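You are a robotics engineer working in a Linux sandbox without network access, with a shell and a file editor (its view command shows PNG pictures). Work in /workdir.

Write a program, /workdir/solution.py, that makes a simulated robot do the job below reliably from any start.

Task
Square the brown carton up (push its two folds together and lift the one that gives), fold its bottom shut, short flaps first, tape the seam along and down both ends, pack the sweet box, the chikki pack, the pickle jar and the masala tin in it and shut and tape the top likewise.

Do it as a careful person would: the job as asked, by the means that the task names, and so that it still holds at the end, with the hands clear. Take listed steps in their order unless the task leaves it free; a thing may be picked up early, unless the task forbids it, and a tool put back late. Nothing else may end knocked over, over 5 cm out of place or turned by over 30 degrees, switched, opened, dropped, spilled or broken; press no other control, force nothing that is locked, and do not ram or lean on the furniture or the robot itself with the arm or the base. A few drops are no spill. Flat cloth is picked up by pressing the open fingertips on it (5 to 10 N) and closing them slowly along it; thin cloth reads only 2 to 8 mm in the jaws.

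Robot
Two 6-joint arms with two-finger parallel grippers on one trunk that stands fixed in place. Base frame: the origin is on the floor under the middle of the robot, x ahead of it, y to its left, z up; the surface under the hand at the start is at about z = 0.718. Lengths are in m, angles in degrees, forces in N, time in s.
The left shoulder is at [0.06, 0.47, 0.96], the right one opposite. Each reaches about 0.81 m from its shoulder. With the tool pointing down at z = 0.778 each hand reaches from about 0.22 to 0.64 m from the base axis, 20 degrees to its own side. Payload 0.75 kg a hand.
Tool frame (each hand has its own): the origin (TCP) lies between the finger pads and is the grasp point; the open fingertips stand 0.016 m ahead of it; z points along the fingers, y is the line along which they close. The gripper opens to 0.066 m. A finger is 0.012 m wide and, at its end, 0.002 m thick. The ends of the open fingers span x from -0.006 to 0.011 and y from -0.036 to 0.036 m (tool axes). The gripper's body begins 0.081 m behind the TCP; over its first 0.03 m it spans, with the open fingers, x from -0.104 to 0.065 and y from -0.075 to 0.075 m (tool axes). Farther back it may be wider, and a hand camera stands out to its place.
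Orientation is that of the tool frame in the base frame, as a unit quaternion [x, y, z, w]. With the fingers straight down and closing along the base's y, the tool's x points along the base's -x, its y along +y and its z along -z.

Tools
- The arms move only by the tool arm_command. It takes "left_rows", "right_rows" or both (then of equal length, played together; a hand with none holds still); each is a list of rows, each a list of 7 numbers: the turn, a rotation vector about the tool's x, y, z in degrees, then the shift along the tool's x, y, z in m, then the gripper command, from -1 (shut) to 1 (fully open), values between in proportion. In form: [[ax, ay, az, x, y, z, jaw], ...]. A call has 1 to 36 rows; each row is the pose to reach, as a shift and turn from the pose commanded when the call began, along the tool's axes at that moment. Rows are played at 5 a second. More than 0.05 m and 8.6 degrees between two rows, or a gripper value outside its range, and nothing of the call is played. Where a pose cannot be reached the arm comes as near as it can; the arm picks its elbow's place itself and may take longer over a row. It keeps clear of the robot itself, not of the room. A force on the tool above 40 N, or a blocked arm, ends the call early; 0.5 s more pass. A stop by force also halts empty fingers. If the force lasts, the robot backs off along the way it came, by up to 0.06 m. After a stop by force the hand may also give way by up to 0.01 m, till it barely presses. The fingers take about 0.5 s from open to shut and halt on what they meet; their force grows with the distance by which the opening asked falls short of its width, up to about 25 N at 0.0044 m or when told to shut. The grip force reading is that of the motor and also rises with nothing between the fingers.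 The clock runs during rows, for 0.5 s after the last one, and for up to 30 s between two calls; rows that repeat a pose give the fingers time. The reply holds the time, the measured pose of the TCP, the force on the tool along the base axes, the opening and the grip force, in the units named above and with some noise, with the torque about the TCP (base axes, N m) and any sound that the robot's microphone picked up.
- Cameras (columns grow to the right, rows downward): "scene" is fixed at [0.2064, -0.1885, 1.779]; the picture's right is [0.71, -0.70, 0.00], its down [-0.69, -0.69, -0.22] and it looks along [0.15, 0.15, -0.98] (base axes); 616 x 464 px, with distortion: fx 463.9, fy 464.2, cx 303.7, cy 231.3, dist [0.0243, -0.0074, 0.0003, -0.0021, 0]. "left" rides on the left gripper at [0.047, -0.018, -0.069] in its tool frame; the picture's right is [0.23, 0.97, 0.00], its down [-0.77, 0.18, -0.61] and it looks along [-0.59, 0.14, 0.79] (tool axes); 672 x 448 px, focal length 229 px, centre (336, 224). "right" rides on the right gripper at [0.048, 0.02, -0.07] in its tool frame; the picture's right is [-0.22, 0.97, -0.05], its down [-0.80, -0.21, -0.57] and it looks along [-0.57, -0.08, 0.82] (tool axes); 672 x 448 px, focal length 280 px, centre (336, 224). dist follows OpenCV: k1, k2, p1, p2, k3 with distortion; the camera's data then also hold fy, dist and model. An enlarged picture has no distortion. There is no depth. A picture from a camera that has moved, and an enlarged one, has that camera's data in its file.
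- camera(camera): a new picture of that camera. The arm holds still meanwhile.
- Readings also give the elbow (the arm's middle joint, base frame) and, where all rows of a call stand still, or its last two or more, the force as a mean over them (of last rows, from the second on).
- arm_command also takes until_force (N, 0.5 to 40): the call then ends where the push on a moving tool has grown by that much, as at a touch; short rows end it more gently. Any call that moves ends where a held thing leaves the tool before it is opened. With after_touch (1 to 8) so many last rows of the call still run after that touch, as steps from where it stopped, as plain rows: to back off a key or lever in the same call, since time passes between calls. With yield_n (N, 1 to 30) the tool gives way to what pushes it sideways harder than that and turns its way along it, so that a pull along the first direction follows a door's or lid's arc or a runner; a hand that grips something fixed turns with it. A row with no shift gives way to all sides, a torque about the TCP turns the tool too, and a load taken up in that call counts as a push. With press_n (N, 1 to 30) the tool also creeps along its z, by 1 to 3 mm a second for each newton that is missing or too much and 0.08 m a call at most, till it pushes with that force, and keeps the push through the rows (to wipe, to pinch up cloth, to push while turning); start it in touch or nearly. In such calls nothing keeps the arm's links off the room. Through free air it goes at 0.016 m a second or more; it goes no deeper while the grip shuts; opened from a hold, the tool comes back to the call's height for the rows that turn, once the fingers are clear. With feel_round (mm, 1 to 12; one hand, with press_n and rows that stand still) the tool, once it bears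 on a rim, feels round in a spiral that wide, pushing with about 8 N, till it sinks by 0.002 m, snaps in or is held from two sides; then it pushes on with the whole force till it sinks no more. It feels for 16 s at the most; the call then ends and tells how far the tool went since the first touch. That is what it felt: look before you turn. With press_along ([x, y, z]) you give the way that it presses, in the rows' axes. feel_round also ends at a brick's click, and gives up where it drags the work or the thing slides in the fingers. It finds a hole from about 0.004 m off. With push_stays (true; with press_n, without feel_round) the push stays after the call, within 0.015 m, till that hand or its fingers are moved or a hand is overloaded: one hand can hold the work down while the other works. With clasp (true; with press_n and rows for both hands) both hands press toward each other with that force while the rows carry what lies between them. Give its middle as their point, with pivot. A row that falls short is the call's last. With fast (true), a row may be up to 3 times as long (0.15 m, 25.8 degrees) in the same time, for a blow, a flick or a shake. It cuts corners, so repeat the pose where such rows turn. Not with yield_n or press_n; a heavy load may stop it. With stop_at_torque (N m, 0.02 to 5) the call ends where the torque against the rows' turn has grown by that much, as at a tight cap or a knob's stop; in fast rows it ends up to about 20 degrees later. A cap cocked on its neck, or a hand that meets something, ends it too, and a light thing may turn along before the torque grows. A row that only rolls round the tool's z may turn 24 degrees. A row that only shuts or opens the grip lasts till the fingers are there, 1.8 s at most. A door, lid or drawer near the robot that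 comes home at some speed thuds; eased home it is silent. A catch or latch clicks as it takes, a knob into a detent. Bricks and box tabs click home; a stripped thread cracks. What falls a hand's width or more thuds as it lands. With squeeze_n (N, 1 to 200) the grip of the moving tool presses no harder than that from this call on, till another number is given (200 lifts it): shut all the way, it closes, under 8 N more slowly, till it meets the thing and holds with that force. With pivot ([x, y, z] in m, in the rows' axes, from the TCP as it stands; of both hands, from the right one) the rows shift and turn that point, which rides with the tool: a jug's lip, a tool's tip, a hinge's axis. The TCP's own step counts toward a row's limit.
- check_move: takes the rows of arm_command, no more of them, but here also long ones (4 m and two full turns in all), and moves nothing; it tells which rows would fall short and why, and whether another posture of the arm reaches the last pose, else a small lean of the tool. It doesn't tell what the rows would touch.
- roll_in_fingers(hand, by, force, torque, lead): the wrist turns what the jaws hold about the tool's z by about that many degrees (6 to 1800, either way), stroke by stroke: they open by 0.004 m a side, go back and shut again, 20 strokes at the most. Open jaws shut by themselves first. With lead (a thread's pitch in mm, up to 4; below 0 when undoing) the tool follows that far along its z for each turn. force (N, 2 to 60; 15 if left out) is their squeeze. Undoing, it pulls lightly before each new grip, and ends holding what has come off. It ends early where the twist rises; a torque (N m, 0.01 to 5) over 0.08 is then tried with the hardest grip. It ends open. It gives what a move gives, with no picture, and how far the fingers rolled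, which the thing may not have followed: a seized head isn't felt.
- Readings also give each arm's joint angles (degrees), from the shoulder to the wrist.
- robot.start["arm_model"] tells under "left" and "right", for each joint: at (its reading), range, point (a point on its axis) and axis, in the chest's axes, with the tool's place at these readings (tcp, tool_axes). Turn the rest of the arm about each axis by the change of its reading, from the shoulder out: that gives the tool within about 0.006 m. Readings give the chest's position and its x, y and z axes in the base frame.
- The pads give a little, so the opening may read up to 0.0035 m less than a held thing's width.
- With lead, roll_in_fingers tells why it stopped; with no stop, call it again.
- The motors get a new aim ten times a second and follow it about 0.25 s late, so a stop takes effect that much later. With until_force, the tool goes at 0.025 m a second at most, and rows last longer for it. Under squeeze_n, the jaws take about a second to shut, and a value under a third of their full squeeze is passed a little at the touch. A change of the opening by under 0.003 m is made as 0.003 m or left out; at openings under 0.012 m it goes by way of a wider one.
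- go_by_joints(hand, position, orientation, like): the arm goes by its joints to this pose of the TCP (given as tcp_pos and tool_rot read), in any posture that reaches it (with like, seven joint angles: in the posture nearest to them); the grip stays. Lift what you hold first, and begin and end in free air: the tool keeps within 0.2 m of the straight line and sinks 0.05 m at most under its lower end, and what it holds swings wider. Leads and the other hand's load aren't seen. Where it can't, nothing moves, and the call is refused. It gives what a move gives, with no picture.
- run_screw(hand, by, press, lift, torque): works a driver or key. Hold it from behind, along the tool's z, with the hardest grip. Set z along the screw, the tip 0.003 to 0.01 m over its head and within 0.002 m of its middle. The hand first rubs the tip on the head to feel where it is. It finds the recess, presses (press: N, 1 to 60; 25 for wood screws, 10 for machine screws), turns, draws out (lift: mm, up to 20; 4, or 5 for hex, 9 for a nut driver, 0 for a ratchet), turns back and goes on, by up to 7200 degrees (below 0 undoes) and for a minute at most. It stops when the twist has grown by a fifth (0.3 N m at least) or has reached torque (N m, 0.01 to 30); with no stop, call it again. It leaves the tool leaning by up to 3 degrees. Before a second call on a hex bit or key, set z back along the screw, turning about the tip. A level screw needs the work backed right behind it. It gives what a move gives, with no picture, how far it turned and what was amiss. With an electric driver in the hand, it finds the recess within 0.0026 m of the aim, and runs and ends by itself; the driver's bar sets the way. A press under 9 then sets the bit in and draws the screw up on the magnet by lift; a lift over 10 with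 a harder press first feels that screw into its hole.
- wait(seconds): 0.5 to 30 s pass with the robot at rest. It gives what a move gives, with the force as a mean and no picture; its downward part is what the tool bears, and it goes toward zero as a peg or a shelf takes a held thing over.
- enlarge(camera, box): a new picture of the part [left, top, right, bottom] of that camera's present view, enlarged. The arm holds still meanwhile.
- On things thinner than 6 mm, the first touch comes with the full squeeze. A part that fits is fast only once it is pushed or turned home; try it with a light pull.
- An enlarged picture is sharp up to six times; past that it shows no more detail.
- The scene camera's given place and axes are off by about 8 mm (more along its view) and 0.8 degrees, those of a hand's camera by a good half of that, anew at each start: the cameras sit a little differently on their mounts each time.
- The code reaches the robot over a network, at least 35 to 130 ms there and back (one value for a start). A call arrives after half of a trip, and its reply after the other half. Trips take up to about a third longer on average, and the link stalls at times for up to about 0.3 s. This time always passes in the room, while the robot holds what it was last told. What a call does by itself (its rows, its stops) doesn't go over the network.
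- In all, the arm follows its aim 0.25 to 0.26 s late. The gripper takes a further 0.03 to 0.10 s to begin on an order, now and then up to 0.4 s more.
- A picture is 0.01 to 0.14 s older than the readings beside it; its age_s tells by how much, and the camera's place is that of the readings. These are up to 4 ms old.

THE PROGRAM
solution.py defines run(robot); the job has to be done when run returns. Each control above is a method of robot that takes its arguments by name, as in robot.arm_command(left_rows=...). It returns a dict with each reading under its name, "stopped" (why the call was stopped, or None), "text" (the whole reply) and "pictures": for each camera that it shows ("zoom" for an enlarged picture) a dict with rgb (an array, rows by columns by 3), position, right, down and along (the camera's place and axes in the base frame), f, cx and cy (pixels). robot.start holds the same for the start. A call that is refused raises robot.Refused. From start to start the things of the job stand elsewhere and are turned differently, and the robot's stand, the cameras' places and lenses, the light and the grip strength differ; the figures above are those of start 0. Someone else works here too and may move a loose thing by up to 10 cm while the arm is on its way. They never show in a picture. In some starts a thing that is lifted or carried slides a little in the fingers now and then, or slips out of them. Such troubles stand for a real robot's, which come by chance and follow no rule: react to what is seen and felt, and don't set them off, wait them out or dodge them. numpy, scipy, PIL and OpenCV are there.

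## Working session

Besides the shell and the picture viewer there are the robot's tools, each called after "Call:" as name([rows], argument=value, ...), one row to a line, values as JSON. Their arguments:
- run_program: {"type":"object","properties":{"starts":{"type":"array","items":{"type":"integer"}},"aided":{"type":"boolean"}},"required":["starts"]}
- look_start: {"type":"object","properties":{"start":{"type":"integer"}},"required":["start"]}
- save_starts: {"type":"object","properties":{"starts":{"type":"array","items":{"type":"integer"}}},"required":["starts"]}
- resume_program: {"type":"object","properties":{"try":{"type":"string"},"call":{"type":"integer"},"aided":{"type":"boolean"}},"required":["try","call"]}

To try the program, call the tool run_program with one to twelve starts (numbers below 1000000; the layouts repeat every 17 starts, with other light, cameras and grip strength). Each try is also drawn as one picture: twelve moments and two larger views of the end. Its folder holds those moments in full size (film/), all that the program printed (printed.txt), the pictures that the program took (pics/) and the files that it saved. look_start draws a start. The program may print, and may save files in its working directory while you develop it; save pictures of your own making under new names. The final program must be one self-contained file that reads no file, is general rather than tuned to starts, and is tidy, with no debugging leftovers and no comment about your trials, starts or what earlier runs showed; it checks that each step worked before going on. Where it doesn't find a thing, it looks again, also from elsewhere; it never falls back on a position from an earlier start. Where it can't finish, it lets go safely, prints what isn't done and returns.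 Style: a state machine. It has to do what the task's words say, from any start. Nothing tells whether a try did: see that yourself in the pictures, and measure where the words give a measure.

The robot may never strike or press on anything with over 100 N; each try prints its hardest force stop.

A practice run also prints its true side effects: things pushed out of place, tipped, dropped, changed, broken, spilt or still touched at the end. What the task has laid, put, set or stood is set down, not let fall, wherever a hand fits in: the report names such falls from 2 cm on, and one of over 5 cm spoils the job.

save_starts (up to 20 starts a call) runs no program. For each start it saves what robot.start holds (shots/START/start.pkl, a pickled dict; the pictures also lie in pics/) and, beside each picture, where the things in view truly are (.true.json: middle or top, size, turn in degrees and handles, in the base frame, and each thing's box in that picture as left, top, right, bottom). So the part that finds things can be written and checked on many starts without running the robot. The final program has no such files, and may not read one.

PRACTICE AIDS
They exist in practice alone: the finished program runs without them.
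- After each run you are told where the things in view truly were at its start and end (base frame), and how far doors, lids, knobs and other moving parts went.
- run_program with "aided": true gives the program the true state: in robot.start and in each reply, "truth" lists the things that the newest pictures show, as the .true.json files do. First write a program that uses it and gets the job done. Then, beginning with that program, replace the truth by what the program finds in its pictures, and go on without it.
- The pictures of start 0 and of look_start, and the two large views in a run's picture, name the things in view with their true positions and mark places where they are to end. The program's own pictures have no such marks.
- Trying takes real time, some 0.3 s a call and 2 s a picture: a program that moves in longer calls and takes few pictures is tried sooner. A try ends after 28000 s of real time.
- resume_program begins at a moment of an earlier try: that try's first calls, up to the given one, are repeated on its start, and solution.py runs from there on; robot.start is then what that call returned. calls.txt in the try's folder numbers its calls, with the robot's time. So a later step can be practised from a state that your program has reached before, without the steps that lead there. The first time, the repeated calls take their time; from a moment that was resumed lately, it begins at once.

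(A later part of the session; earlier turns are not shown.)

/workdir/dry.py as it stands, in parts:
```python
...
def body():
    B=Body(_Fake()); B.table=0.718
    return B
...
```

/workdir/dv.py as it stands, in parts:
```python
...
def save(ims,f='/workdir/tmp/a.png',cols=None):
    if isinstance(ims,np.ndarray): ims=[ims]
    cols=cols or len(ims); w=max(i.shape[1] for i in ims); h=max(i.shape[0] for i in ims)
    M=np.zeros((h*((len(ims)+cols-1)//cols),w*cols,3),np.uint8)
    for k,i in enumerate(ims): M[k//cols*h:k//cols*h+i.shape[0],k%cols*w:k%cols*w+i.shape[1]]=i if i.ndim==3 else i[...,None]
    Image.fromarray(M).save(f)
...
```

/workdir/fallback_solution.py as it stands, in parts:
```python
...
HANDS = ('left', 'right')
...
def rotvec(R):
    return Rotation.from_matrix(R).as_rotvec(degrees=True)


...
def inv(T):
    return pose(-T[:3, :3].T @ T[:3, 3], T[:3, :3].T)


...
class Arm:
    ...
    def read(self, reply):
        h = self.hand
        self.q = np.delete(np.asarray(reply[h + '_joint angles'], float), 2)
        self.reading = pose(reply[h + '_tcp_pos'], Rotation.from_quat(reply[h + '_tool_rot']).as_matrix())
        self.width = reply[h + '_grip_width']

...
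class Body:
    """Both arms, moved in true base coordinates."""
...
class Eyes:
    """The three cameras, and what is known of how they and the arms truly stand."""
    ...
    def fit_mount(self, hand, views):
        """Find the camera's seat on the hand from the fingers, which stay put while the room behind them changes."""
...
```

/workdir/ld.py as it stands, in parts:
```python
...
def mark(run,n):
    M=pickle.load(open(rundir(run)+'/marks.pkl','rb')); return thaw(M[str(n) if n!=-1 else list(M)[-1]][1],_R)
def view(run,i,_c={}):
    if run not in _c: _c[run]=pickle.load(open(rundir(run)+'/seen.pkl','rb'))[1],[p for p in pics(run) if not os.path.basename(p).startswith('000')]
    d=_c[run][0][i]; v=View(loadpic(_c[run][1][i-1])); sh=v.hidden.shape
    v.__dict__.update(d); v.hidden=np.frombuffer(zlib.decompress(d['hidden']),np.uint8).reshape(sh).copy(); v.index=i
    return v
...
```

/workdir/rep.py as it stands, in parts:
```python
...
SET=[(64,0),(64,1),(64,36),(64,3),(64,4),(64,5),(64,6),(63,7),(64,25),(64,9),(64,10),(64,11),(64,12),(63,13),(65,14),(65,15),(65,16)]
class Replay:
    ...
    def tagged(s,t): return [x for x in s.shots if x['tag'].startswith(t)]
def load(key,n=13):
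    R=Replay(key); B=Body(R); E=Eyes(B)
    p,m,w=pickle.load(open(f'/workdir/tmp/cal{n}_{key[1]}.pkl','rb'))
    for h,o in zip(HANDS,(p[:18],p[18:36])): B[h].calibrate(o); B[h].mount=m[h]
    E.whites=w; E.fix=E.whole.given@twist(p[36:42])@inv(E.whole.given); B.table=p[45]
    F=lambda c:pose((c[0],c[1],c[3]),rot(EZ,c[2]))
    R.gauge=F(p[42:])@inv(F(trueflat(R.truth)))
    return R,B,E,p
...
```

```bash
cd /workdir && cat src/drv.py; cat exp/j.py; cat ld.py; cat mk.py; cat b.sh l.sh pv.py ed.py
```

```text
import pickle, traceback, time, io, sys, zlib, base64
np.set_printoptions(precision=3, suppress=True, linewidth=250)
_LOG, _CALLS, _MARKS, _SEEN, _VIEWS = [], [], {}, [], {}
_T = [0.0]
TRUE_NAMES = {'tape gun': 'tape gun', 'sweet box': 'sweet', 'chikki pack': 'chikki', 'pickle jar': 'pickle', 'masala tin': 'masala'}
PARTS = ['brown carton', 'brown carton right wall', 'brown carton back wall', 'brown carton left wall'] + [f'brown carton {s} {e} flap' for e in ('top', 'bottom') for s in ('front', 'right', 'back', 'left')]


def log(*a, level=' '):
    _LOG.append(f'{level}[{len(_CALLS)+CALL0}] ' + ' '.join(str(x) for x in a))


def brief(*a):
    log(*a, level='*')


def mm(x):
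    return '(' + ' '.join(f'{v*1000:.0f}' for v in x) + ')'


class Spy:
    def __init__(self, robot):
        self._r, self.start, self.Refused = robot, robot.start, robot.Refused
        self.truth = {t['name']: t for t in robot.start.get('truth', [])}
        self.fresh, self.count, self.gauge, self.recent = set(), 0, np.eye(4), set()

    def __getattr__(self, name):
        f = getattr(self._r, name)

        def g(**kw):
            try:
                r = f(**kw)
            except self.Refused as e:
                _CALLS.append((name, kw, {'refused': str(e)}))
                brief('REFUSED', name, e)
                raise
            _CALLS.append((name, kw, {k: v for k, v in r.items() if k not in ('pictures', 'text')}))
            _T[0] = r.get('time_s', _T[0])
            self.count += bool(r.get('pictures'))
            for line in r['text'].split('\n'):
                if 'out of reach' in line or line.startswith('stopped'):
                    log('TEXT', line, level=' ' if line.startswith('stopped') else '*')
            if r.get('heard'):
                log('HEARD', r['heard'], level=' ' if set(str(r['heard']).replace(',', '').split()) == {'rip'} else '*')
            if r.get('truth'):
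                self.fresh = {t['name'] for t in r['truth']} | (self.fresh if name in ('camera', 'enlarge') else set())
                self.truth.update({t['name']: t for t in r['truth']}); self.recent |= self.fresh
            return r
        return g

    def angles(self):
        return ' '.join(''.join(w[0] for w in n.split()[2:]).upper() + f"={t['now']:.0f}" + ('' if n in self.fresh else '?')
                        for n, t in sorted(self.truth.items()) if abs(t.get('now', 0)) > 2.5 and 'back wall' not in n and 'right wall' not in n)

    def true(self, name):
        return next((t for n, t in self.truth.items() if TRUE_NAMES[name] in n and 'foot_top_z' in t), None)

    def frame(self, name):
        t = self.true(name)
        if t is None:
            return None
        F = self.gauge @ upright(*t['centre'], t['yaw'])
        return F @ pose((0.0365, 0.0087, -0.029)) if name == GUN else F

    def carton(self):
        if not all(n in self.truth for n in PARTS[:4]):
            return ''
        t = self.truth[PARTS[0]]
        return f"C{'' if set(PARTS[:4]) <= self.fresh else '?'}{mm(apply(self.gauge, np.mean([self.truth[n]['centre'] for n in PARTS[:4]], 0)))} y{t['yaw']:.0f} t{t['tilt']:.0f} " + self.angles()


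def rebuild_view(d, jpg):
    v = View.__new__(View); v.__dict__.update(d)
    v.rgb = cv2.imdecode(jpg, 1).astype(np.float32)
    logs = np.log(cv2.GaussianBlur(v.rgb, (0, 0), 0.8) + 4.0)
    v.tint = logs[..., :2] - logs[..., 1:]
    return v


def freeze(obj, spy, light=False):
    class P(pickle.Pickler):
        def persistent_id(self, o):
            if o is spy:
                return 'robot'
            if light and isinstance(o, View):
                return o.index
            if (isinstance(o, type) or callable(o)) and globals().get(getattr(o, '__name__', '')) is o:
                return o.__name__

        def reducer_override(self, o):
            if isinstance(o, View):
                return rebuild_view, ({k: v for k, v in o.__dict__.items() if k not in ('rgb', 'tint')},
                                      cv2.imencode('.jpg', o.rgb.astype(np.uint8), [cv2.IMWRITE_JPEG_QUALITY, 85])[1])
            return NotImplemented
    f = io.BytesIO(); P(f, 4).dump(obj)
    return base64.b64encode(zlib.compress(f.getvalue(), 1))


def thaw(data, spy):
    class U(pickle.Unpickler):
        def persistent_load(self, k):
            return spy if k == 'robot' else globals()[k]
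    return U(io.BytesIO(zlib.decompress(base64.b64decode(data)))).load()


def wrap_method(cls, name):
    def deco(g):
        f = getattr(cls, name)
        setattr(cls, name, lambda self, *a, **k: g(f, self, *a, **k))
    return deco


def where():
    f, out = sys._getframe(1), []
    while f:
        if isinstance(f.f_locals.get('self'), (Job, Bench)) and f.f_code.co_name not in ('step', '<lambda>', '_'):
            out.append(f.f_code.co_name)
        f = f.f_back
    return out[0] if out else '?'


def instrument(spy, J):
    @wrap_method(Eyes, 'prepare')
    def _(f, self, camera, picture):
        v = f(self, camera, picture); v.index = spy.count
        _VIEWS[v.index] = dict(camera=camera, pose=v.pose, white=v.white, hidden=zlib.compress(v.hidden.tobytes(), 1), arms=v.arms, call=len(_CALLS) + CALL0)
        log('pic', v.index, camera, where())
        return v

    def record(name, self, a, r):
        _SEEN.append((name, len(_CALLS) + CALL0, J.now, freeze((a, r, self.body.table, spy.gauge, spy.truth, spy.fresh, {h: (self.body[h].tool, self.body[h].mount) for h in HANDS}), spy, True)))

    shares = []
    fit = globals()['fit_outline']
    globals()['fit_outline'] = lambda *a, **k: (r := fit(*a, **k), shares.append(r[1]))[0]

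    @wrap_method(Eyes, 'find_carton')
    def _(f, self, views, carton, free):
        before, t0 = copy.deepcopy(carton), time.time()
        try:
            return f(self, views, carton, free)
        finally:
            record('find_carton', self, (views, before, free), carton)
            err = ''
            if spy.fresh & set(PARTS):
                est = carton.parts(self.body.table).mean(1); tr = apply(spy.gauge, [spy.truth[n]['centre'] for n in PARTS if n in spy.fresh])
                d = est[np.linalg.norm(est[:, None] - tr, axis=2).argmin(0)] - tr
                err = f'err{mm(np.median(d, 0))} max{np.linalg.norm(d, axis=1).max()*1000:.0f}'
            log(f'  see{free} p{views[0].index}', mm(carton.state[:2]), carton.state[2:max(free, 3)].round().astype(int), f's{shares[-1]:.2f}', err, '|', spy.angles(), level='*' if free > 3 else ' ')

    @wrap_method(Eyes, 'calibrate')
    def _(f, self, views, flat):
        try:
            r = f(self, views, flat)
        finally:
            brief('  cal share', round(shares[-1], 2))
        if len(spy.recent & set(PARTS)) > 2:
            p = optimize.least_squares(lambda p: np.concatenate([apply(lying(*p), FLAT[i].mean(0)) - spy.truth[n]['centre'] for i, n in enumerate(PARTS) if n in spy.recent]), [0.45, 0, -90, 0.71]).x
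            spy.gauge = upright(r[0], r[1], self.body.table, r[2]) @ inv(upright(p[0], p[1], p[3], p[2]))
            brief('  gauge', mm(np.r_[r[:2] - p[:2], self.body.table - p[3]]), round(r[2] - p[2], 1))
        return r

    @wrap_method(Eyes, 'find_held')
    def _(f, self, hand, parts, colour, hold):
        r = f(self, hand, parts, colour, hold)
        record('find_held', self, (spy.count, hand, parts, colour, hold), r)
        name, err = J.bench.load, ''
        if spy.true(name):
            own = (-0.0365, -0.0087, 0.029) if name == GUN else (0, 0, 0)
            err = ' '.join(mm(apply(self.body[hand].tool @ inv(H), own) - apply(spy.gauge, spy.true(name)['centre'])) for H in (hold, r) if H is not None)
        D = None if r is None else inv(hold) @ r
        brief(f'  held p{spy.count}', name, f's{shares[-1]:.2f}', '' if r is None else f'{mm(D[:3, 3])} {rotvec(D[:3, :3]).round(1)}', 'err', err)
        return r

    @wrap_method(Bench, 'spot')
    def _(f, self, name, *views):
        before = self.frames.get(name)
        r = f(self, name, *views)
        record('spot', self, (name, views, before), self.frames.get(name) if r else None)
        T = spy.frame(name)
        if r and T is not None:
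            e = self.frames[name][:3, 3] - T[:3, 3]; a = (heading(self.frames[name][:3, 0]) - heading(T[:3, 0]) + 90) % 180 - 90
            log(f'  spot p{views[0].index}', name, mm(e), round(a), level='*' if np.linalg.norm(e[:2]) > 0.005 else ' ')
        else:
            log(f'  spot p{views[0].index}', name, r and mm(self.frames[name][:3, 3]), level='*' if not r and where() == 'reach_for' else ' ')
        return r

    tc = globals()['tape_contrast']
    globals()['tape_contrast'] = lambda v, K, pl: (r := tc(v, K, pl), brief(f'  tape p{v.index}', (r * 100).round().astype(int)))[0]

    @wrap_method(Eyes, 'find_good')
    def _(f, self, name, view, expected=None, floor=0.0):
        r = f(self, name, view, expected, floor)
        if floor:
            record('find_good', self, (name, view, expected, floor), r)
            T, t = spy.frame(name), spy.true(name)
            brief(f'  in p{view.index}', name, r and mm(apply(inv(J.frame), r[0][:3, 3])[:2]), 'true', t and (mm(apply(inv(J.frame), T[:3, 3])), round(t['tilt'])))
        return r

    @wrap_method(Bench, 'reach_for')
    def _(f, self, name, hand, hold, *a):
        brief('  reach', name, hand, mm(self.frames[name][:2, 3]), 'tilt', round(90 - math.degrees(math.asin(min(1, -hold[2, 2])))))
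        return f(self, name, hand, hold, *a)

    @wrap_method(Body, 'play')
    def _(f, self, paths, **options):
        try:
            return f(self, paths, **options)
        finally:
            load = J.bench.load and spy.true(J.bench.load)
            log(where(), *(f"{h[0].upper()}{mm(apply(self[h].tool, TIP) - self.table * EZ)}e{mm((self[h].tool - self[h].aim)[:3, 3])}w{self[h].width*1000:.0f}"
                           f"F{mm(np.array(self.reply[h + '_wrist_force']) / 1000)}" for h in paths), spy.carton(),
                f"load{mm(apply(spy.gauge, load['centre']) - self.table * EZ)} y{load['yaw']:.0f} t{load['tilt']:.0f}" if load else '')


def run(robot):
    spy = Spy(robot)
    try:
        if STATE is None:
            J = Job(spy); name = 'survey'; J.count = 0
        else:
            J, name, truth, spy.gauge = thaw(STATE, spy)
            spy.truth = {**truth, **spy.truth}
        instrument(spy, J)
        globals()['print'] = lambda *a: brief('!!', *(str(x).split(' (the readings')[0] for x in a), [f'{f.name}:{f.lineno}' for f in traceback.extract_tb(sys.exc_info()[2]) if f.name not in ('_', '<lambda>', 'step')])
        state, troubles = setup(J, spy) or getattr(J, name), J.visits['trouble']
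        while state:
            J.now = state.__name__; spy.recent = set()
            if J.now == 'square':
                J.eyes.series = []
            if len(_CALLS):
                _MARKS[f'{J.count}'] = (len(_CALLS) + CALL0, freeze((J, J.now, spy.truth, spy.gauge), spy))
            brief(f'#{J.count}', J.now, f't={_T[0]:.0f}')
            if stop(J, J.now, J.visits['trouble'] - troubles):
                break
            J.count += 1
            state = J.step(state)
        brief('undone', len([s for s in STEPS if s not in J.done]))
    except Exception:
        brief(traceback.format_exc())
    finally:
        globals().pop('print', None)
        open('log.txt', 'w').write('\n'.join(_LOG) + '\n')
        for n, o in dict(calls=_CALLS, marks=_MARKS, seen=(_SEEN, _VIEWS)).items():
            pickle.dump(o, open(n + '.pkl', 'wb'))
#parts kin vis arms eyes job drv
def setup(J, spy): return None
def stop(J, name, troubles): return troubles >= 3 or (name not in ('clear_table', 'pack') and J.visits[name] >= 4)
"""exec this: offline access to a run's marks and perception records with the CURRENT sources"""
exec(open('/workdir/dv.py').read())
for _p in ('kin','vis','arms','eyes','job','drv'): exec(compile(open(f'/workdir/src/{_p}.py').read(),f'/workdir/src/{_p}.py','exec'))
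CALL0=0; cv2.setNumThreads(1)
class _R:
    class Refused(Exception): pass
def mark(run,n):
    M=pickle.load(open(rundir(run)+'/marks.pkl','rb')); return thaw(M[str(n) if n!=-1 else list(M)[-1]][1],_R)
def view(run,i,_c={}):
    if run not in _c: _c[run]=pickle.load(open(rundir(run)+'/seen.pkl','rb'))[1],[p for p in pics(run) if not os.path.basename(p).startswith('000')]
    d=_c[run][0][i]; v=View(loadpic(_c[run][1][i-1])); sh=v.hidden.shape
    v.__dict__.update(d); v.hidden=np.frombuffer(zlib.decompress(d['hidden']),np.uint8).reshape(sh).copy(); v.index=i
    return v
def seen(run,name):
    """(call, state, (args, result, table, gauge, truth, fresh, tools))"""
    class U(pickle.Unpickler):
        def persistent_load(self,k): return k if isinstance(k,int) else globals().get(k)
    return [(c,st,U(io.BytesIO(zlib.decompress(base64.b64decode(b)))).load()) for n,c,st,b in pickle.load(open(rundir(run)+'/seen.pkl','rb'))[0] if n==name]
def bright(im): return np.clip(255*(im/255.)**0.6,0,255).astype(np.uint8)
#!/usr/bin/env python3
"""mk.py exp.py [run mark] : build solution.py from parts"""
import sys,pickle,glob,re
exp=open(sys.argv[1]).read()
m=re.match(r'#parts (.*)',exp)
parts=m.group(1).split() if m else ['kin','arms0','dev']
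src=''.join(open(f'src/{p}.py').read() for p in parts)
call0,state=0,None
if len(sys.argv)>2:
    n,_,st=sys.argv[2].partition(':'); d=glob.glob(f'runs/{int(n):03d}_*'+(f'start{st}' if st else ''))[0]
    call0,state=pickle.load(open(d+'/marks.pkl','rb'))[sys.argv[3]]
    print('resume',d,'call',call0)
src+=f'\nCALL0={call0}\nSTATE={state!r}\n'+exp
open('solution.py','w').write(src)
compile(src,'solution.py','exec')
#!/bin/bash
# b.sh run [start] : brief logs
for d in /workdir/runs/$(printf %03d $1)_*start${2:-*}; do echo "== $(basename $d)"; grep -v '^ \[' $d/log.txt | sed 's/^\*//' | cut -c1-${W:-210} | tail -n ${N:-400}; done
#!/bin/bash
# l.sh run start from to : full log lines
awk -v a=$3 -v b=$4 '{n=$0; sub(/^.\[/,"",n); n=n+0; if(n>=a&&n<=b)print}' /workdir/runs/$(printf %03d $1)_*start$2/log.txt | grep -av '\] pic \|TEXT stopped' | cut -c2-${W:-200}
"""pv.py RUN:START call call ... [c=cols] [w=width]: montage of the pictures taken at or before these calls"""
exec(open('/workdir/dv.py').read())
opt=dict(a.split('=') for a in sys.argv[1:] if '=' in a); ims=[]; w=int(opt.get('w',560))
for a in [a for a in sys.argv[1:] if '=' not in a]:
    if ':' in a: P=pics(tuple(map(int,a.split(':')))); continue
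    p=[p for p in P if not os.path.basename(p).startswith('000')][int(a)-1]; im=loadpic(p)['rgb']
    im=np.clip(im*(230/np.percentile(im,99.5)),0,255).astype(np.uint8)
    im=cv2.resize(im,(w,w*im.shape[0]//im.shape[1]),interpolation=cv2.INTER_AREA); cv2.putText(im,os.path.basename(p),(4,14),0,0.5,(255,255,0)); ims.append(im)
save(ims,cols=int(opt.get('c',min(len(ims),3))))
def sub(f,*pairs):
    f=f if '/' in f or '.' in f else f'/workdir/src/{f}.py'
    s=open(f).read()
    for a,b in zip(pairs[::2],pairs[1::2]):
        assert s.count(a)==1,(f,a,s.count(a))
        s=s.replace(a,b)
    open(f,'w').write(s)
def between(f,a,b,new):
    f=f if '/' in f or '.' in f else f'/workdir/src/{f}.py'
    s=open(f).read(); assert s.count(a)==1,(a,s.count(a))
    i=s.index(a); j=len(s) if b is None else s.index(b,i+len(a))
    open(f,'w').write(s[:i]+new+s[j:])
```

```bash
cd /workdir && cat rep.py; cat src/kin.py; ls runs | tail -40; ls runs/069_start105 | head -30
```

```text
"""offline replay of recorded runs through the production code"""
from dv import *
import time
for _p in ('arms','eyes'): exec(open(f'/workdir/src/{_p}.py').read())
SET=[(64,0),(64,1),(64,36),(64,3),(64,4),(64,5),(64,6),(63,7),(64,25),(64,9),(64,10),(64,11),(64,12),(63,13),(65,14),(65,15),(65,16)]
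class Replay:
    def __init__(s,key):
        s.dir=rundir(key); s.calls=calls(key); P=pics(key); s.shots=[]
        s.start=pickle.load(open(f'/workdir/shots/{key[1]}/start.pkl','rb'))
        P=[f for f in P if not os.path.basename(f).startswith('000')]
        tags={}
        for l in open(s.dir+'/log.txt'):
            if l[0]=='[' and l[1:l.index(']')].isdigit(): tags.setdefault(int(l[1:l.index(']')]),l[l.index(']')+2:].strip())
        last=s.start; tr=alltruth(key[1])
        for i,(n,kw,r) in enumerate(s.calls):
            tr={**tr,**{t['name']:t for t in r.get('truth',[])}}
            if 'left_tcp_pos' in r: last=r
            if n in ('camera','enlarge'):
                s.shots.append(dict(cam=kw['camera'] if n=='camera' else 'zoom',file=P[len(s.shots)],reply=last,tag=tags.get(i+1,''),truth=tr,call=i+1))
        s.truth=tr
    def camera(s,camera): return {'pictures':{camera:loadpic(s.now['file'])}}
    def enlarge(s,camera,box): return {'pictures':{'zoom':loadpic(s.now['file'])}}
    def view(s,E,shot):
        s.now=shot; E.body.take(shot['reply'])
        for a in E.body.arms.values(): a.goal=a.q
        return E.zoom(vec(0.4,0,0.72),0.2) if shot['cam']=='zoom' else E.shot(shot['cam'])
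    def tagged(s,t): return [x for x in s.shots if x['tag'].startswith(t)]
def load(key,n=13):
    R=Replay(key); B=Body(R); E=Eyes(B)
    p,m,w=pickle.load(open(f'/workdir/tmp/cal{n}_{key[1]}.pkl','rb'))
    for h,o in zip(HANDS,(p[:18],p[18:36])): B[h].calibrate(o); B[h].mount=m[h]
    E.whites=w; E.fix=E.whole.given@twist(p[36:42])@inv(E.whole.given); B.table=p[45]
    F=lambda c:pose((c[0],c[1],c[3]),rot(EZ,c[2]))
    R.gauge=F(p[42:])@inv(F(trueflat(R.truth)))
    return R,B,E,p
def crop(v,parts,at,half=40,k=5,edges=None):
    c=v.project(at).round().astype(int); M=np.array([[k,0,-(c[0]-half)*k],[0,k,-(c[1]-half)*k]],float)
    im=np.clip(cv2.warpAffine(v.rgb,M,(2*half*k,)*2,flags=cv2.INTER_CUBIC),0,255).astype(np.uint8)
    for p in outline(v,parts,v.pose,1.5)[2]: cv2.circle(im,((p-c+half)*k).round().astype(int),1,(0,255,0),-1)
    if edges is not None:
        for p in edges[2]: cv2.circle(im,((p-c+half)*k).round().astype(int),2,(255,0,255),-1)
    return im
def tframe(R,n,tr=None):
    t=(tr or R.truth)[n]; F=R.gauge@pose((*t['centre'][:2],t['foot_top_z'][0]),rot(EZ,t['yaw']))
    return F@pose((0.0365,0.0087,0)) if 'gun' in n else F
def visible(v,X,m=31): return sample(cv2.dilate(v.hidden,np.ones((m,m)),borderValue=1),v.project(X)[None,None],1)[0,0]==0 and apply(inv(v.pose),X)[2]>0
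import collections
import copy
import itertools
import math

import cv2
import numpy as np
from scipy import ndimage, optimize
from scipy.spatial.transform import Rotation

HANDS = ('left', 'right')
SIDE = {'left': 1.0, 'right': -1.0}
EX, EY, EZ = np.eye(3)


# ---------------------------------------------------------------- geometry

def vec(*a):
    return np.array(a, float)


def unit(v):
    v = np.asarray(v, float)
    return v / np.linalg.norm(v)


def sind(a):
    return math.sin(math.radians(a))


def cosd(a):
    return math.cos(math.radians(a))


def wrap(a):
    return (a + 180.0) % 360.0 - 180.0


def heading(v):
    return math.degrees(math.atan2(v[1], v[0]))


def rot(axis, deg):
    return cv2.Rodrigues(unit(axis) * math.radians(deg))[0]


def rotvec(R):
    return Rotation.from_matrix(R).as_rotvec(degrees=True)


def pose(p=(0, 0, 0), R=None):
    T = np.eye(4)
    T[:3, 3] = p
    if R is not None:
        T[:3, :3] = R
    return T


def upright(x, y, z, yaw):
    return pose((x, y, z), rot(EZ, yaw))


def inv(T):
    return pose(-T[:3, :3].T @ T[:3, 3], T[:3, :3].T)


def apply(T, pts):
    return np.asarray(pts, float) @ T[:3, :3].T + T[:3, 3]


def shifted(T, d):
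    return pose(T[:3, 3] + d, T[:3, :3])


def raised(T, height):
    return shifted(T, height * EZ)


def axes(z, y):
    """Tool axes with the fingers along z, closing as nearly along y as can be."""
    z = unit(z)
    y = unit(y - z * np.dot(y, z))
    return np.column_stack([np.cross(y, z), y, z])


def lean(way, dip, flipped=False):
    """Tool axes with the fingers along a level way, dipping by an angle; flipped, the hand's camera is on top."""
    return axes(way * cosd(dip) - EZ * sind(dip), np.cross(EZ, way) * (-1 if flipped else 1))


def placed(R, own, at):
    """The pose with axes R that brings its own point `own` to `at`."""
    return pose(np.asarray(at, float) - R @ np.asarray(own, float), R)


def gap(A, B):
    """Distance and angle between two poses."""
    return np.linalg.norm(A[:3, 3] - B[:3, 3]), np.linalg.norm(rotvec(A[:3, :3].T @ B[:3, :3]))


def blend(A, B, t):
    r = np.radians(rotvec(A[:3, :3].T @ B[:3, :3])) * t
    return pose(A[:3, 3] * (1 - t) + B[:3, 3] * t, A[:3, :3] @ cv2.Rodrigues(r)[0])


# ---------------------------------------------------------------- kinematics

UPPER_ARM, FOREARM, HAND_LEN, ELBOW_SKEW = 0.30594, 0.3, 0.2, 11.31
JOINT_LO = vec(-175, -104, 2, -175, -105, -175)
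JOINT_HI = vec(175, 70, 178, 175, 126, 175)


def shoulder(hand):
    return vec(0.06, 0.47 * SIDE[hand], 0.96)


def forward(hand, q):
    """Tool pose, elbow and wrist for six joint angles."""
    s = SIDE[hand]
    R = rot(EZ, -s * q[0])
    elbow = shoulder(hand) + R @ rot(EY, q[1] + ELBOW_SKEW) @ EZ * UPPER_ARM
    R = R @ rot(EY, q[1] + q[2])
    wrist = elbow + R @ EZ * FOREARM
    R = R @ rot(EZ, -s * q[3]) @ rot(EY, q[4]) @ rot(EZ, -s * q[5])
    return pose(wrist + R @ EZ * HAND_LEN, R), elbow, wrist


def postures(hand, T):
    """The two elbow-up joint solutions for a tool pose (none if it is out of reach)."""
    s = SIDE[hand]
    w = T[:3, 3] - T[:3, 2] * HAND_LEN - shoulder(hand)
    d = np.linalg.norm(w)
    if not 0.05 < d < UPPER_ARM + FOREARM - 1e-4:
        return []
    lift = math.degrees(math.acos((UPPER_ARM ** 2 + d * d - FOREARM ** 2) / (2 * UPPER_ARM * d)))
    bend = 180 - math.degrees(math.acos((UPPER_ARM ** 2 + FOREARM ** 2 - d * d) / (2 * UPPER_ARM * FOREARM)))
    upper = math.degrees(math.atan2(math.hypot(w[0], w[1]), w[2])) - lift
    M = (rot(EZ, heading(w)) @ rot(EY, upper + bend)).T @ T[:3, :3]
    b = math.degrees(math.acos(max(-1.0, min(1.0, M[2, 2]))))
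    a, c = heading(M[:2, 2]), heading((-M[2, 0], M[2, 1]))
    arm = [-s * heading(w), upper - ELBOW_SKEW, bend + ELBOW_SKEW]
    return [vec(*arm, wrap(-s * a), b, wrap(-s * c)), vec(*arm, wrap(180 - s * a), -b, wrap(180 - s * c))]


def slack(q):
    """Degrees to the nearest joint limit."""
    return min((q - JOINT_LO).min(), (JOINT_HI - q).min())
054_start2
055_start2
056_start2
057_start2
058_start2
059_start2
060_start2
061_start2
063_start13
063_start7
064_start0
064_start1
064_start10
064_start11
064_start12
064_start25
064_start3
064_start36
064_start4
064_start5
064_start6
064_start9
065_start14
065_start15
065_start16
066_start0
066_start12
066_start2
066_start7
067_start1
067_start10
067_start14
067_start6
068_start6
069_start103
069_start105
069_start106
069_start112
069_start116
069_start117
calls.pkl
calls.txt
film
film.png
log.txt
marks.pkl
pics
printed.txt
seen.pkl
solution.py
```

```bash
cd /workdir && export OMP_NUM_THREADS=1 OPENBLAS_NUM_THREADS=1 && cat dv.py | head -70; cat > tmp/m0.py <<'E'
exec(open('/workdir/ld.py').read())
D={}
for run in [(69,s) for s in (103,105,106,112,116,117)]+[(67,s) for s in (1,10,14,6)]+[(66,s) for s in (0,12,2,7)]:
    try:
        J=mark(run,1)[0]
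    except Exception as e:
        print(run,e); continue
    vs=J.eyes.series[0][0]
    for h in HANDS:
        own=[v for v in vs if v.camera==h]
        try: rgb=[view(run,v.index).rgb.astype(np.uint8) for v in own]
        except Exception as e: print('nv',run,e); rgb=[v.rgb.astype(np.uint8) for v in own]
        D[run,h]=dict(rgb=np.array(rgb),focal=own[0].focal,centre=own[0].centre,bracket=J.body[h].bracket,width=own[0].arms[h][2],mount=J.body[h].mount)
pickle.dump(D,open('/workdir/tmp/mounts.pkl','wb'))
print(len(D))
E
python3 tmp/m0.py
```

```text
import sys,json,glob,pickle,os
sys.path.insert(0,'/workdir/src')
from kin import *
exec(open('/workdir/src/vis.py').read())
from PIL import Image
np.set_printoptions(precision=4,suppress=True,linewidth=200)
def rundir(n=None):
    if isinstance(n,tuple): return glob.glob(f'/workdir/runs/{n[0]:03d}_*start{n[1]}')[0]
    return sorted(glob.glob('/workdir/runs/*'),key=lambda s:int(os.path.basename(s).split('_')[0]))[-1] if n is None else glob.glob(f'/workdir/runs/{n:03d}_*')[0]
def loadpic(f):
    f=f.rsplit('.',1)[0]
    p={k:(np.array(v) if isinstance(v,list) else v) for k,v in json.load(open(f+'.json')).items()}
    p['rgb']=np.array(Image.open(f+'.png').convert('RGB')); return p
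def campose(p):
    R=np.column_stack([p['right'],p['down'],p['along']]);U,_,V=np.linalg.svd(R)
    return pose(p['position'],U@V)
def proj(p,X,C=None):
    c=apply(inv(campose(p) if C is None else C),X); x=c[...,0]/c[...,2]; y=c[...,1]/c[...,2]
    if 'dist' in p:
        k1,k2,p1,p2,k3=p['dist']; r=x*x+y*y; g=1+k1*r+k2*r*r+k3*r**3
        x,y=x*g+2*p1*x*y+p2*(r+2*x*x),y*g+p1*(r+2*y*y)+2*p2*x*y
    return np.stack([p['cx']+p['f']*x,p['cy']+p.get('fy',p['f'])*y],-1)
def back(p,uv,z):
    C=campose(p); d=C[:3,:3]@vec((uv[0]-p['cx'])/p['f'],(uv[1]-p['cy'])/p['f'],1)
    return C[:3,3]+d*(z-C[2,3])/d[2]
def ortho(p,o,ex,ey,xr,yr,res=0.0005,grid=0.01,gamma=1.0):
    xs=np.arange(xr[0],xr[1],res); ys=np.arange(yr[1],yr[0],-res)
    X=o+xs[None,:,None]*ex+ys[:,None,None]*ey
    uv=proj(p,X).astype(np.float32)
    im=cv2.remap(p['rgb'],uv[...,0],uv[...,1],cv2.INTER_CUBIC)
    im=(255*(im/255.)**gamma).astype(np.uint8)
    if grid:
        ov=im.copy()
        for k in range(int(np.ceil(xr[0]/grid)),int(xr[1]/grid)+1):
            c=int(round((k*grid-xr[0])/res)); cv2.line(ov,(c,0),(c,im.shape[0]),(255,255,0) if k%5==0 else (0,255,255),1)
        for k in range(int(np.ceil(yr[0]/grid)),int(yr[1]/grid)+1):
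            c=int(round((yr[1]-k*grid)/res)); cv2.line(ov,(0,c),(im.shape[1],c),(255,255,0) if k%5==0 else (0,255,255),1)
        im=cv2.addWeighted(im,0.75,ov,0.25,0)
        for k in range(int(np.ceil(xr[0]/grid)),int(xr[1]/grid)+1):
            if k%5==0: cv2.putText(im,f'{k*grid*1000:.0f}',(int((k*grid-xr[0])/res)+2,12),0,0.4,(255,255,0))
        for k in range(int(np.ceil(yr[0]/grid)),int(yr[1]/grid)+1):
            if k%5==0: cv2.putText(im,f'{k*grid*1000:.0f}',(2,int((yr[1]-k*grid)/res)-2),0,0.4,(255,255,0))
    return im
def save(ims,f='/workdir/tmp/a.png',cols=None):
    if isinstance(ims,np.ndarray): ims=[ims]
    cols=cols or len(ims); w=max(i.shape[1] for i in ims); h=max(i.shape[0] for i in ims)
    M=np.zeros((h*((len(ims)+cols-1)//cols),w*cols,3),np.uint8)
    for k,i in enumerate(ims): M[k//cols*h:k//cols*h+i.shape[0],k%cols*w:k%cols*w+i.shape[1]]=i if i.ndim==3 else i[...,None]
    Image.fromarray(M).save(f)
def pics(n=None,kind=''):
    return sorted(glob.glob(rundir(n)+f'/pics/*{kind}.png'),key=lambda s:int(os.path.basename(s).split('_')[0]))
def calls(n=None): return pickle.load(open(rundir(n)+'/calls.pkl','rb'))
def toolof(r,h): return pose(r[h+'_tcp_pos'],Rotation.from_quat(r[h+'_tool_rot']).as_matrix())

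def overlay(view,parts,edges=None,col=(0,255,0)):
    im=np.clip(view.rgb,0,255).astype(np.uint8).copy()
    for p in outline(view,parts,view.pose,2)[2]: im[int(round(p[1])),int(round(p[0]))]=col
    if edges is not None:
        for p in edges[2]:
            cv2.circle(im,(int(round(p[0])),int(round(p[1]))),1,(255,0,255),-1)
    return im
def alltruth(s):
    T={}
    for c in ['scene','left','right']:
        for t in json.load(open(f'/workdir/shots/{s}/pics/000_{c}.true.json'))['things']: T[t['name']]=t
    return T

FLATNAMES={'brown carton':0,'brown carton right wall':1,'brown carton back wall':2,'brown carton left wall':3,'brown carton front top flap':4,'brown carton right top flap':5,'brown carton back top flap':6,'brown carton left top flap':7,'brown carton front bottom flap':8,'brown carton right bottom flap':9,'brown carton back bottom flap':10,'brown carton left bottom flap':11}
def trueflat(T):
    flat=carton_parts(2.1)
(67, 10) '1'
26
```

```bash
cd /workdir && export OMP_NUM_THREADS=1 OPENBLAS_NUM_THREADS=1 && cat exp/s1.py | head -60; cat > tmp/m1.py <<'E'
import sys; sys.path.insert(0,'/workdir')
exec(open('/workdir/rep.py').read())
R=Replay(SET[0]); print([(x['cam'],x['tag'][:14]) for x in R.shots])
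E
python3 tmp/m1.py
```

```text
#parts kin vis arms eyes dev
def main(robot):
    B=Body(robot); E=Eyes(B)
    B.things={'low':(pose((0.5,0,0.75)),vec(0.5,1,0.05)),'far':(pose((0.82,0,0.85)),vec(0.2,0.7,0.15))}
    for h in sorted(HANDS,key=lambda h:-abs(B[h].tool[1,3])): B.travel(h,REST)
    v=View(robot.camera(camera='scene')['pictures']['scene'])
    for X in ((0.45,0.2,0.72),(0.42,-0.3,0.72),(0.75,-0.1,0.72)): snap(robot,X,0.28)
    v.white=np.median(plan_of(v,v.tint,0.72)[50:125,100:300].reshape(-1,2),0)
    card=plan_of(v,card_map(v),0.72); best=(-1e9,)
    g=(np.indices((131,131)).transpose(1,2,0)-65)*CELL
    for yaw in range(-180,0,3):
        d=(np.abs(g@rot(EZ,yaw)[:2,:2])-(0.187,0.131)).max(2)
        s=cv2.filter2D(card,-1,np.where(d<0,1.0,-1.0*(d<0.02)).astype(np.float32),borderType=cv2.BORDER_CONSTANT)
        best=max(best,(s.max(),yaw,*FLOOR_PLAN.reshape(-1,2)[s.argmax()]))
    log(best); o=vec(*best[2:],0.72); W=vec(1.5,1.5,1,1,1,0.5)
    for h in HANDS:
        Q=E.viewpoints(h,o,0.26,0.45,80); log(len(Q)); pick=[min(Q,key=lambda q:np.abs(q-REST).sum())]
        while len(pick)<13: pick.append(max(Q,key=lambda q:min(np.linalg.norm((q-p)*W) for p in pick)))
        for part in (pick[:8],pick[8:]):
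            while part:
                q=part.pop(int(np.argmin([np.abs(p-B[h].goal).max() for p in part])))
                B.travel(h,q); robot.camera(camera=h); log('cal',h)
        B.travel(h,REST)
    B.things={}; truth_boxes(robot,B); B.table=robot.truth['sweet box']['foot_top_z'][0]
    B.things.setdefault('leaflet',(pose((0.82,-0.2,0.85)),vec(0.2,0.3,0.15)))
    for n in ('sweet box','chikki pack','pickle jar','masala tin'):
        t=robot.truth[n]
        yaws=[t['yaw'],t['yaw']+180] if 'box' in n or 'pack' in n else [0,180]
        opts=[(abs(q[5]),i,q) for i,a in enumerate(yaws) for q in B['left'].solutions(placed(rot(EZ,a)@axes(-EZ,EY),TIP,(*t['centre'][:2],B.table+0.11))) if q[4]>0]
        q=min(opts)[2] if opts else min(E.viewpoints('left',vec(*t['centre']),0.16,0.25,20),key=lambda q:np.abs(q-B['left'].goal).sum())
        B.travel('left',q); robot.camera(camera='left'); log('good',n)
    B.travel('left',REST)
    if 'red tape gun' not in robot.truth:
        B.travel('right',E.viewpoints('right',vec(0.4,-0.6,0.72),0.3,0.4,5)[0]); robot.camera(camera='right'); log('search')
    Q=E.viewpoints('right',vec(*robot.truth['red tape gun']['centre']),0.2,0.3,20); Q.sort(key=lambda q:np.abs(q-REST).sum())
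    for q in (Q[0],Q[5]): B.travel('right',q); robot.camera(camera='right'); log('gun')
    pickle.dump(robot.truth,open('truth.pkl','wb'))
[('scene', ''), ('zoom', ''), ('zoom', ''), ('zoom', '(np.float32(57'), ('left', 'cal left'), ('left', 'cal left'), ('left', 'cal left'), ('left', 'cal left'), ('left', 'cal left'), ('left', 'cal left'), ('left', 'cal left'), ('left', 'cal left'), ('left', 'cal left'), ('left', 'cal left'), ('left', 'cal left'), ('left', 'cal left'), ('left', 'cal left'), ('right', 'cal right'), ('right', 'cal right'), ('right', 'cal right'), ('right', 'cal right'), ('right', 'cal right'), ('right', 'cal right'), ('right', 'cal right'), ('right', 'cal right'), ('right', 'cal right'), ('right', 'cal right'), ('right', 'cal right'), ('right', 'cal right'), ('right', 'cal right'), ('left', 'good sweet box'), ('left', 'good chikki pa'), ('left', 'good pickle ja'), ('left', 'good masala ti'), ('right', 'gun'), ('right', 'gun')]
```

```bash
cd /workdir && export OMP_NUM_THREADS=1 OPENBLAS_NUM_THREADS=1 && cat > tmp/m1.py <<'E'
import sys; sys.path.insert(0,'/workdir')
exec(open('/workdir/rep.py').read())
D=pickle.load(open('/workdir/tmp/mounts.pkl','rb'))
for key in SET:
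    R=Replay(key); B=Body(R); E=Eyes(B)
    for h in HANDS:
        own=[R.view(E,x) for x in R.tagged('cal '+h)[:8]]
        E.fit_mount(h,own)
        D[key,h]=dict(rgb=np.array([v.rgb.astype(np.uint8) for v in own]),focal=own[0].focal,centre=own[0].centre,bracket=B[h].bracket,width=own[0].arms[h][2],mount=B[h].mount)
pickle.dump(D,open('/workdir/tmp/mounts.pkl','wb'))
for k,d in D.items():
    M=inv(d['bracket'])@d['mount']; print(k,(M[:3,3]*1000).round(1),rotvec(M[:3,:3]).round(2),d['focal'][0])
ims=[]
for k in [((69,105),'right'),((69,117),'right'),((69,116),'right'),((64,3),'left')]:
    r=D[k]['rgb'].astype(np.float32); L=r.max(3)
    ims+=[cv2.resize(np.clip(255*(x/255.)**0.5,0,255).astype(np.uint8),(400,267),interpolation=cv2.INTER_AREA) for x in (r.mean(0),np.median(r,0),r.max(0),np.sort(r,0)[1])]
save(ims,cols=4)
E
python3 tmp/m1.py
```

```text
((69, 103), 'left') [-2.4 -1.4 -0.7] [-0.32 -0.26 -0.56] 275.1
((69, 103), 'right') [-0.6 -1.7  0.9] [-0.26  0.18  0.33] 235.0
((69, 105), 'left') [-0.4  2.6  4.2] [-0.42  0.09 -0.33] 253.4
((69, 105), 'right') [-3.5 -4.6  7.8] [-0.32  0.34 -1.21] 235.9
((69, 106), 'left') [-1.2  1.   0.8] [-0.59 -0.16  0.01] 279.5
((69, 106), 'right') [-4.2 -0.6  2.6] [-0.14  0.07 -0.12] 233.2
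((69, 112), 'left') [0.5 0.9 4.6] [-0.34 -0.17 -0.36] 241.6
((69, 112), 'right') [ 2.5 -2.1  2.9] [-0.12  0.1   0.46] 250.4
((69, 116), 'left') [ 1.2 -0.8 -3. ] [-0.   -0.1  -0.44] 239.0
((69, 116), 'right') [ 4.2  0.3 -4.1] [-0.29  0.06  0.35] 243.4
((69, 117), 'left') [-2.9 -4.8  4.7] [ 0.4  -0.2  -0.48] 286.0
((69, 117), 'right') [ 0.1 -1.4 20.9] [-0.19  0.06  0.03] 254.0
((67, 1), 'left') [2.8 1.9 2.3] [-0.59  0.07 -0.22] 268.1
((67, 1), 'right') [ 0.6 -5.5 -1. ] [-0.08 -0.01  0.49] 257.1
((67, 14), 'left') [ 0.  -2.5 -4.8] [-0.3  -0.09 -0.02] 238.5
((67, 14), 'right') [ 5.9 -2.1 -4.8] [0.03 0.17 0.22] 271.1
((67, 6), 'left') [2.7 2.7 6.5] [-0.18 -0.16 -0.2 ] 226.6
((67, 6), 'right') [ 4.2 -3.6 -6.9] [-0.11  0.02  0.25] 235.4
((66, 0), 'left') [-6.7 -3.7 -1. ] [-0.35 -0.26 -0.27] 229.4
((66, 0), 'right') [ 0.8 -1.3  3. ] [-0.33  0.05  0.69] 280.5
((66, 12), 'left') [1.2 1.7 0.3] [-0.2  -0.07 -0.73] 274.8
((66, 12), 'right') [-2.2 -1.9 -1.8] [-0.06  0.08  0.45] 255.0
((66, 2), 'left') [ 0.9  0.1 -9.6] [-0.14 -0.08 -0.01] 247.7
((66, 2), 'right') [ 3.  -0.1  4. ] [-0.09  0.2   0.63] 231.9
((66, 7), 'left') [-2.3 -1.3 -8.3] [ 0.01 -0.17 -0.17] 253.3
((66, 7), 'right') [ 0.3  0.1 -0.4] [-0.54  0.27 -0.01] 282.8
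((64, 0), 'left') [-6.8 -3.7 -1. ] [-0.35 -0.26 -0.27] 229.4
((64, 0), 'right') [ 0.8 -1.3  3. ] [-0.33  0.05  0.69] 280.5
((64, 1), 'left') [2.8 1.9 2.3] [-0.58  0.07 -0.21] 268.1
((64, 1), 'right') [ 0.6 -5.5 -1. ] [-0.07 -0.    0.49] 257.1
((64, 36), 'left') [-0.6  4.6 -9.9] [-0.41 -0.16 -0.37] 233.0
((64, 36), 'right') [-1.   6.6 -3.4] [-0.58 -0.03  0.1 ] 261.1
((64, 3), 'left') [ -1.6   0.2 -10.2] [-0.4  -0.12 -0.08] 275.2
((64, 3), 'right') [-0.3  3.7 -0.6] [-0.48  0.22  0.35] 246.6
((64, 4), 'left') [3.  0.8 8.4] [-0.71  0.03 -0.11] 265.4
((64, 4), 'right') [ 3.1  2.5 -5.4] [-0.35  0.16  0.31] 227.2
((64, 5), 'left') [1.  0.7 7.1] [-0.03 -0.02 -0.57] 231.4
((64, 5), 'right') [ 3.  -1.2 -5.2] [-0.29  0.22  0.44] 227.2
((64, 6), 'left') [2.6 2.8 6.5] [-0.14 -0.14 -0.2 ] 226.6
((64, 6), 'right') [ 4.2 -3.6 -6.9] [-0.11  0.02  0.25] 235.4
((63, 7), 'left') [-2.3 -1.4 -8.3] [ 0.02 -0.16 -0.18] 253.3
((63, 7), 'right') [ 0.2  0.1 -0.4] [-0.55  0.3  -0.01] 282.8
((64, 25), 'left') [-0.8  3.1  6.2] [-0.68 -0.33  0.17] 248.4
((64, 25), 'right') [3.  4.1 6.4] [-0.38  0.15  0.28] 257.3
((64, 9), 'left') [-0.3  3.  -0. ] [-0.44 -0.31  0.15] 242.9
((64, 9), 'right') [4.9 4.9 1.3] [-0.14  0.21  0.37] 248.5
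((64, 10), 'left') [ 3.3 -2.3  4.8] [-0.18 -0.04  0.16] 261.4
((64, 10), 'right') [-2.1 -4.8  1.3] [-0.18 -0.06 -0.01] 272.2
((64, 11), 'left') [ 3.  -2.6 -5.3] [-0.31  0.   -0.39] 234.7
((64, 11), 'right') [ 7.1 -0.5  1.7] [-0.34  0.34  0.2 ] 234.8
((64, 12), 'left') [1.2 1.7 0.3] [-0.2  -0.09 -0.73] 274.8
((64, 12), 'right') [-2.2 -1.9 -1.8] [-0.06  0.08  0.45] 255.0
((63, 13), 'left') [-2.8  0.4  1.4] [-0.19 -0.01 -0.65] 227.2
((63, 13), 'right') [ 0.9  2.8 -3.7] [-0.46  0.02 -0.18] 243.5
((65, 14), 'left') [ 0.1 -2.4 -4.9] [-0.29 -0.11 -0.01] 238.5
((65, 14), 'right') [ 5.9 -2.1 -4.8] [0.04 0.19 0.19] 271.1
((65, 15), 'left') [-7.8  2.3 -5. ] [-0.64 -0.28 -0.64] 286.6
((65, 15), 'right') [5.7 1.3 6.6] [-0.23  0.14  0.13] 269.8
((65, 16), 'left') [ -3.5   0.5 -13.8] [-0.11 -0.2  -0.18] 247.2
((65, 16), 'right') [ 0.  -0.8  7.9] [-0.59  0.12  0.31] 272.2
```

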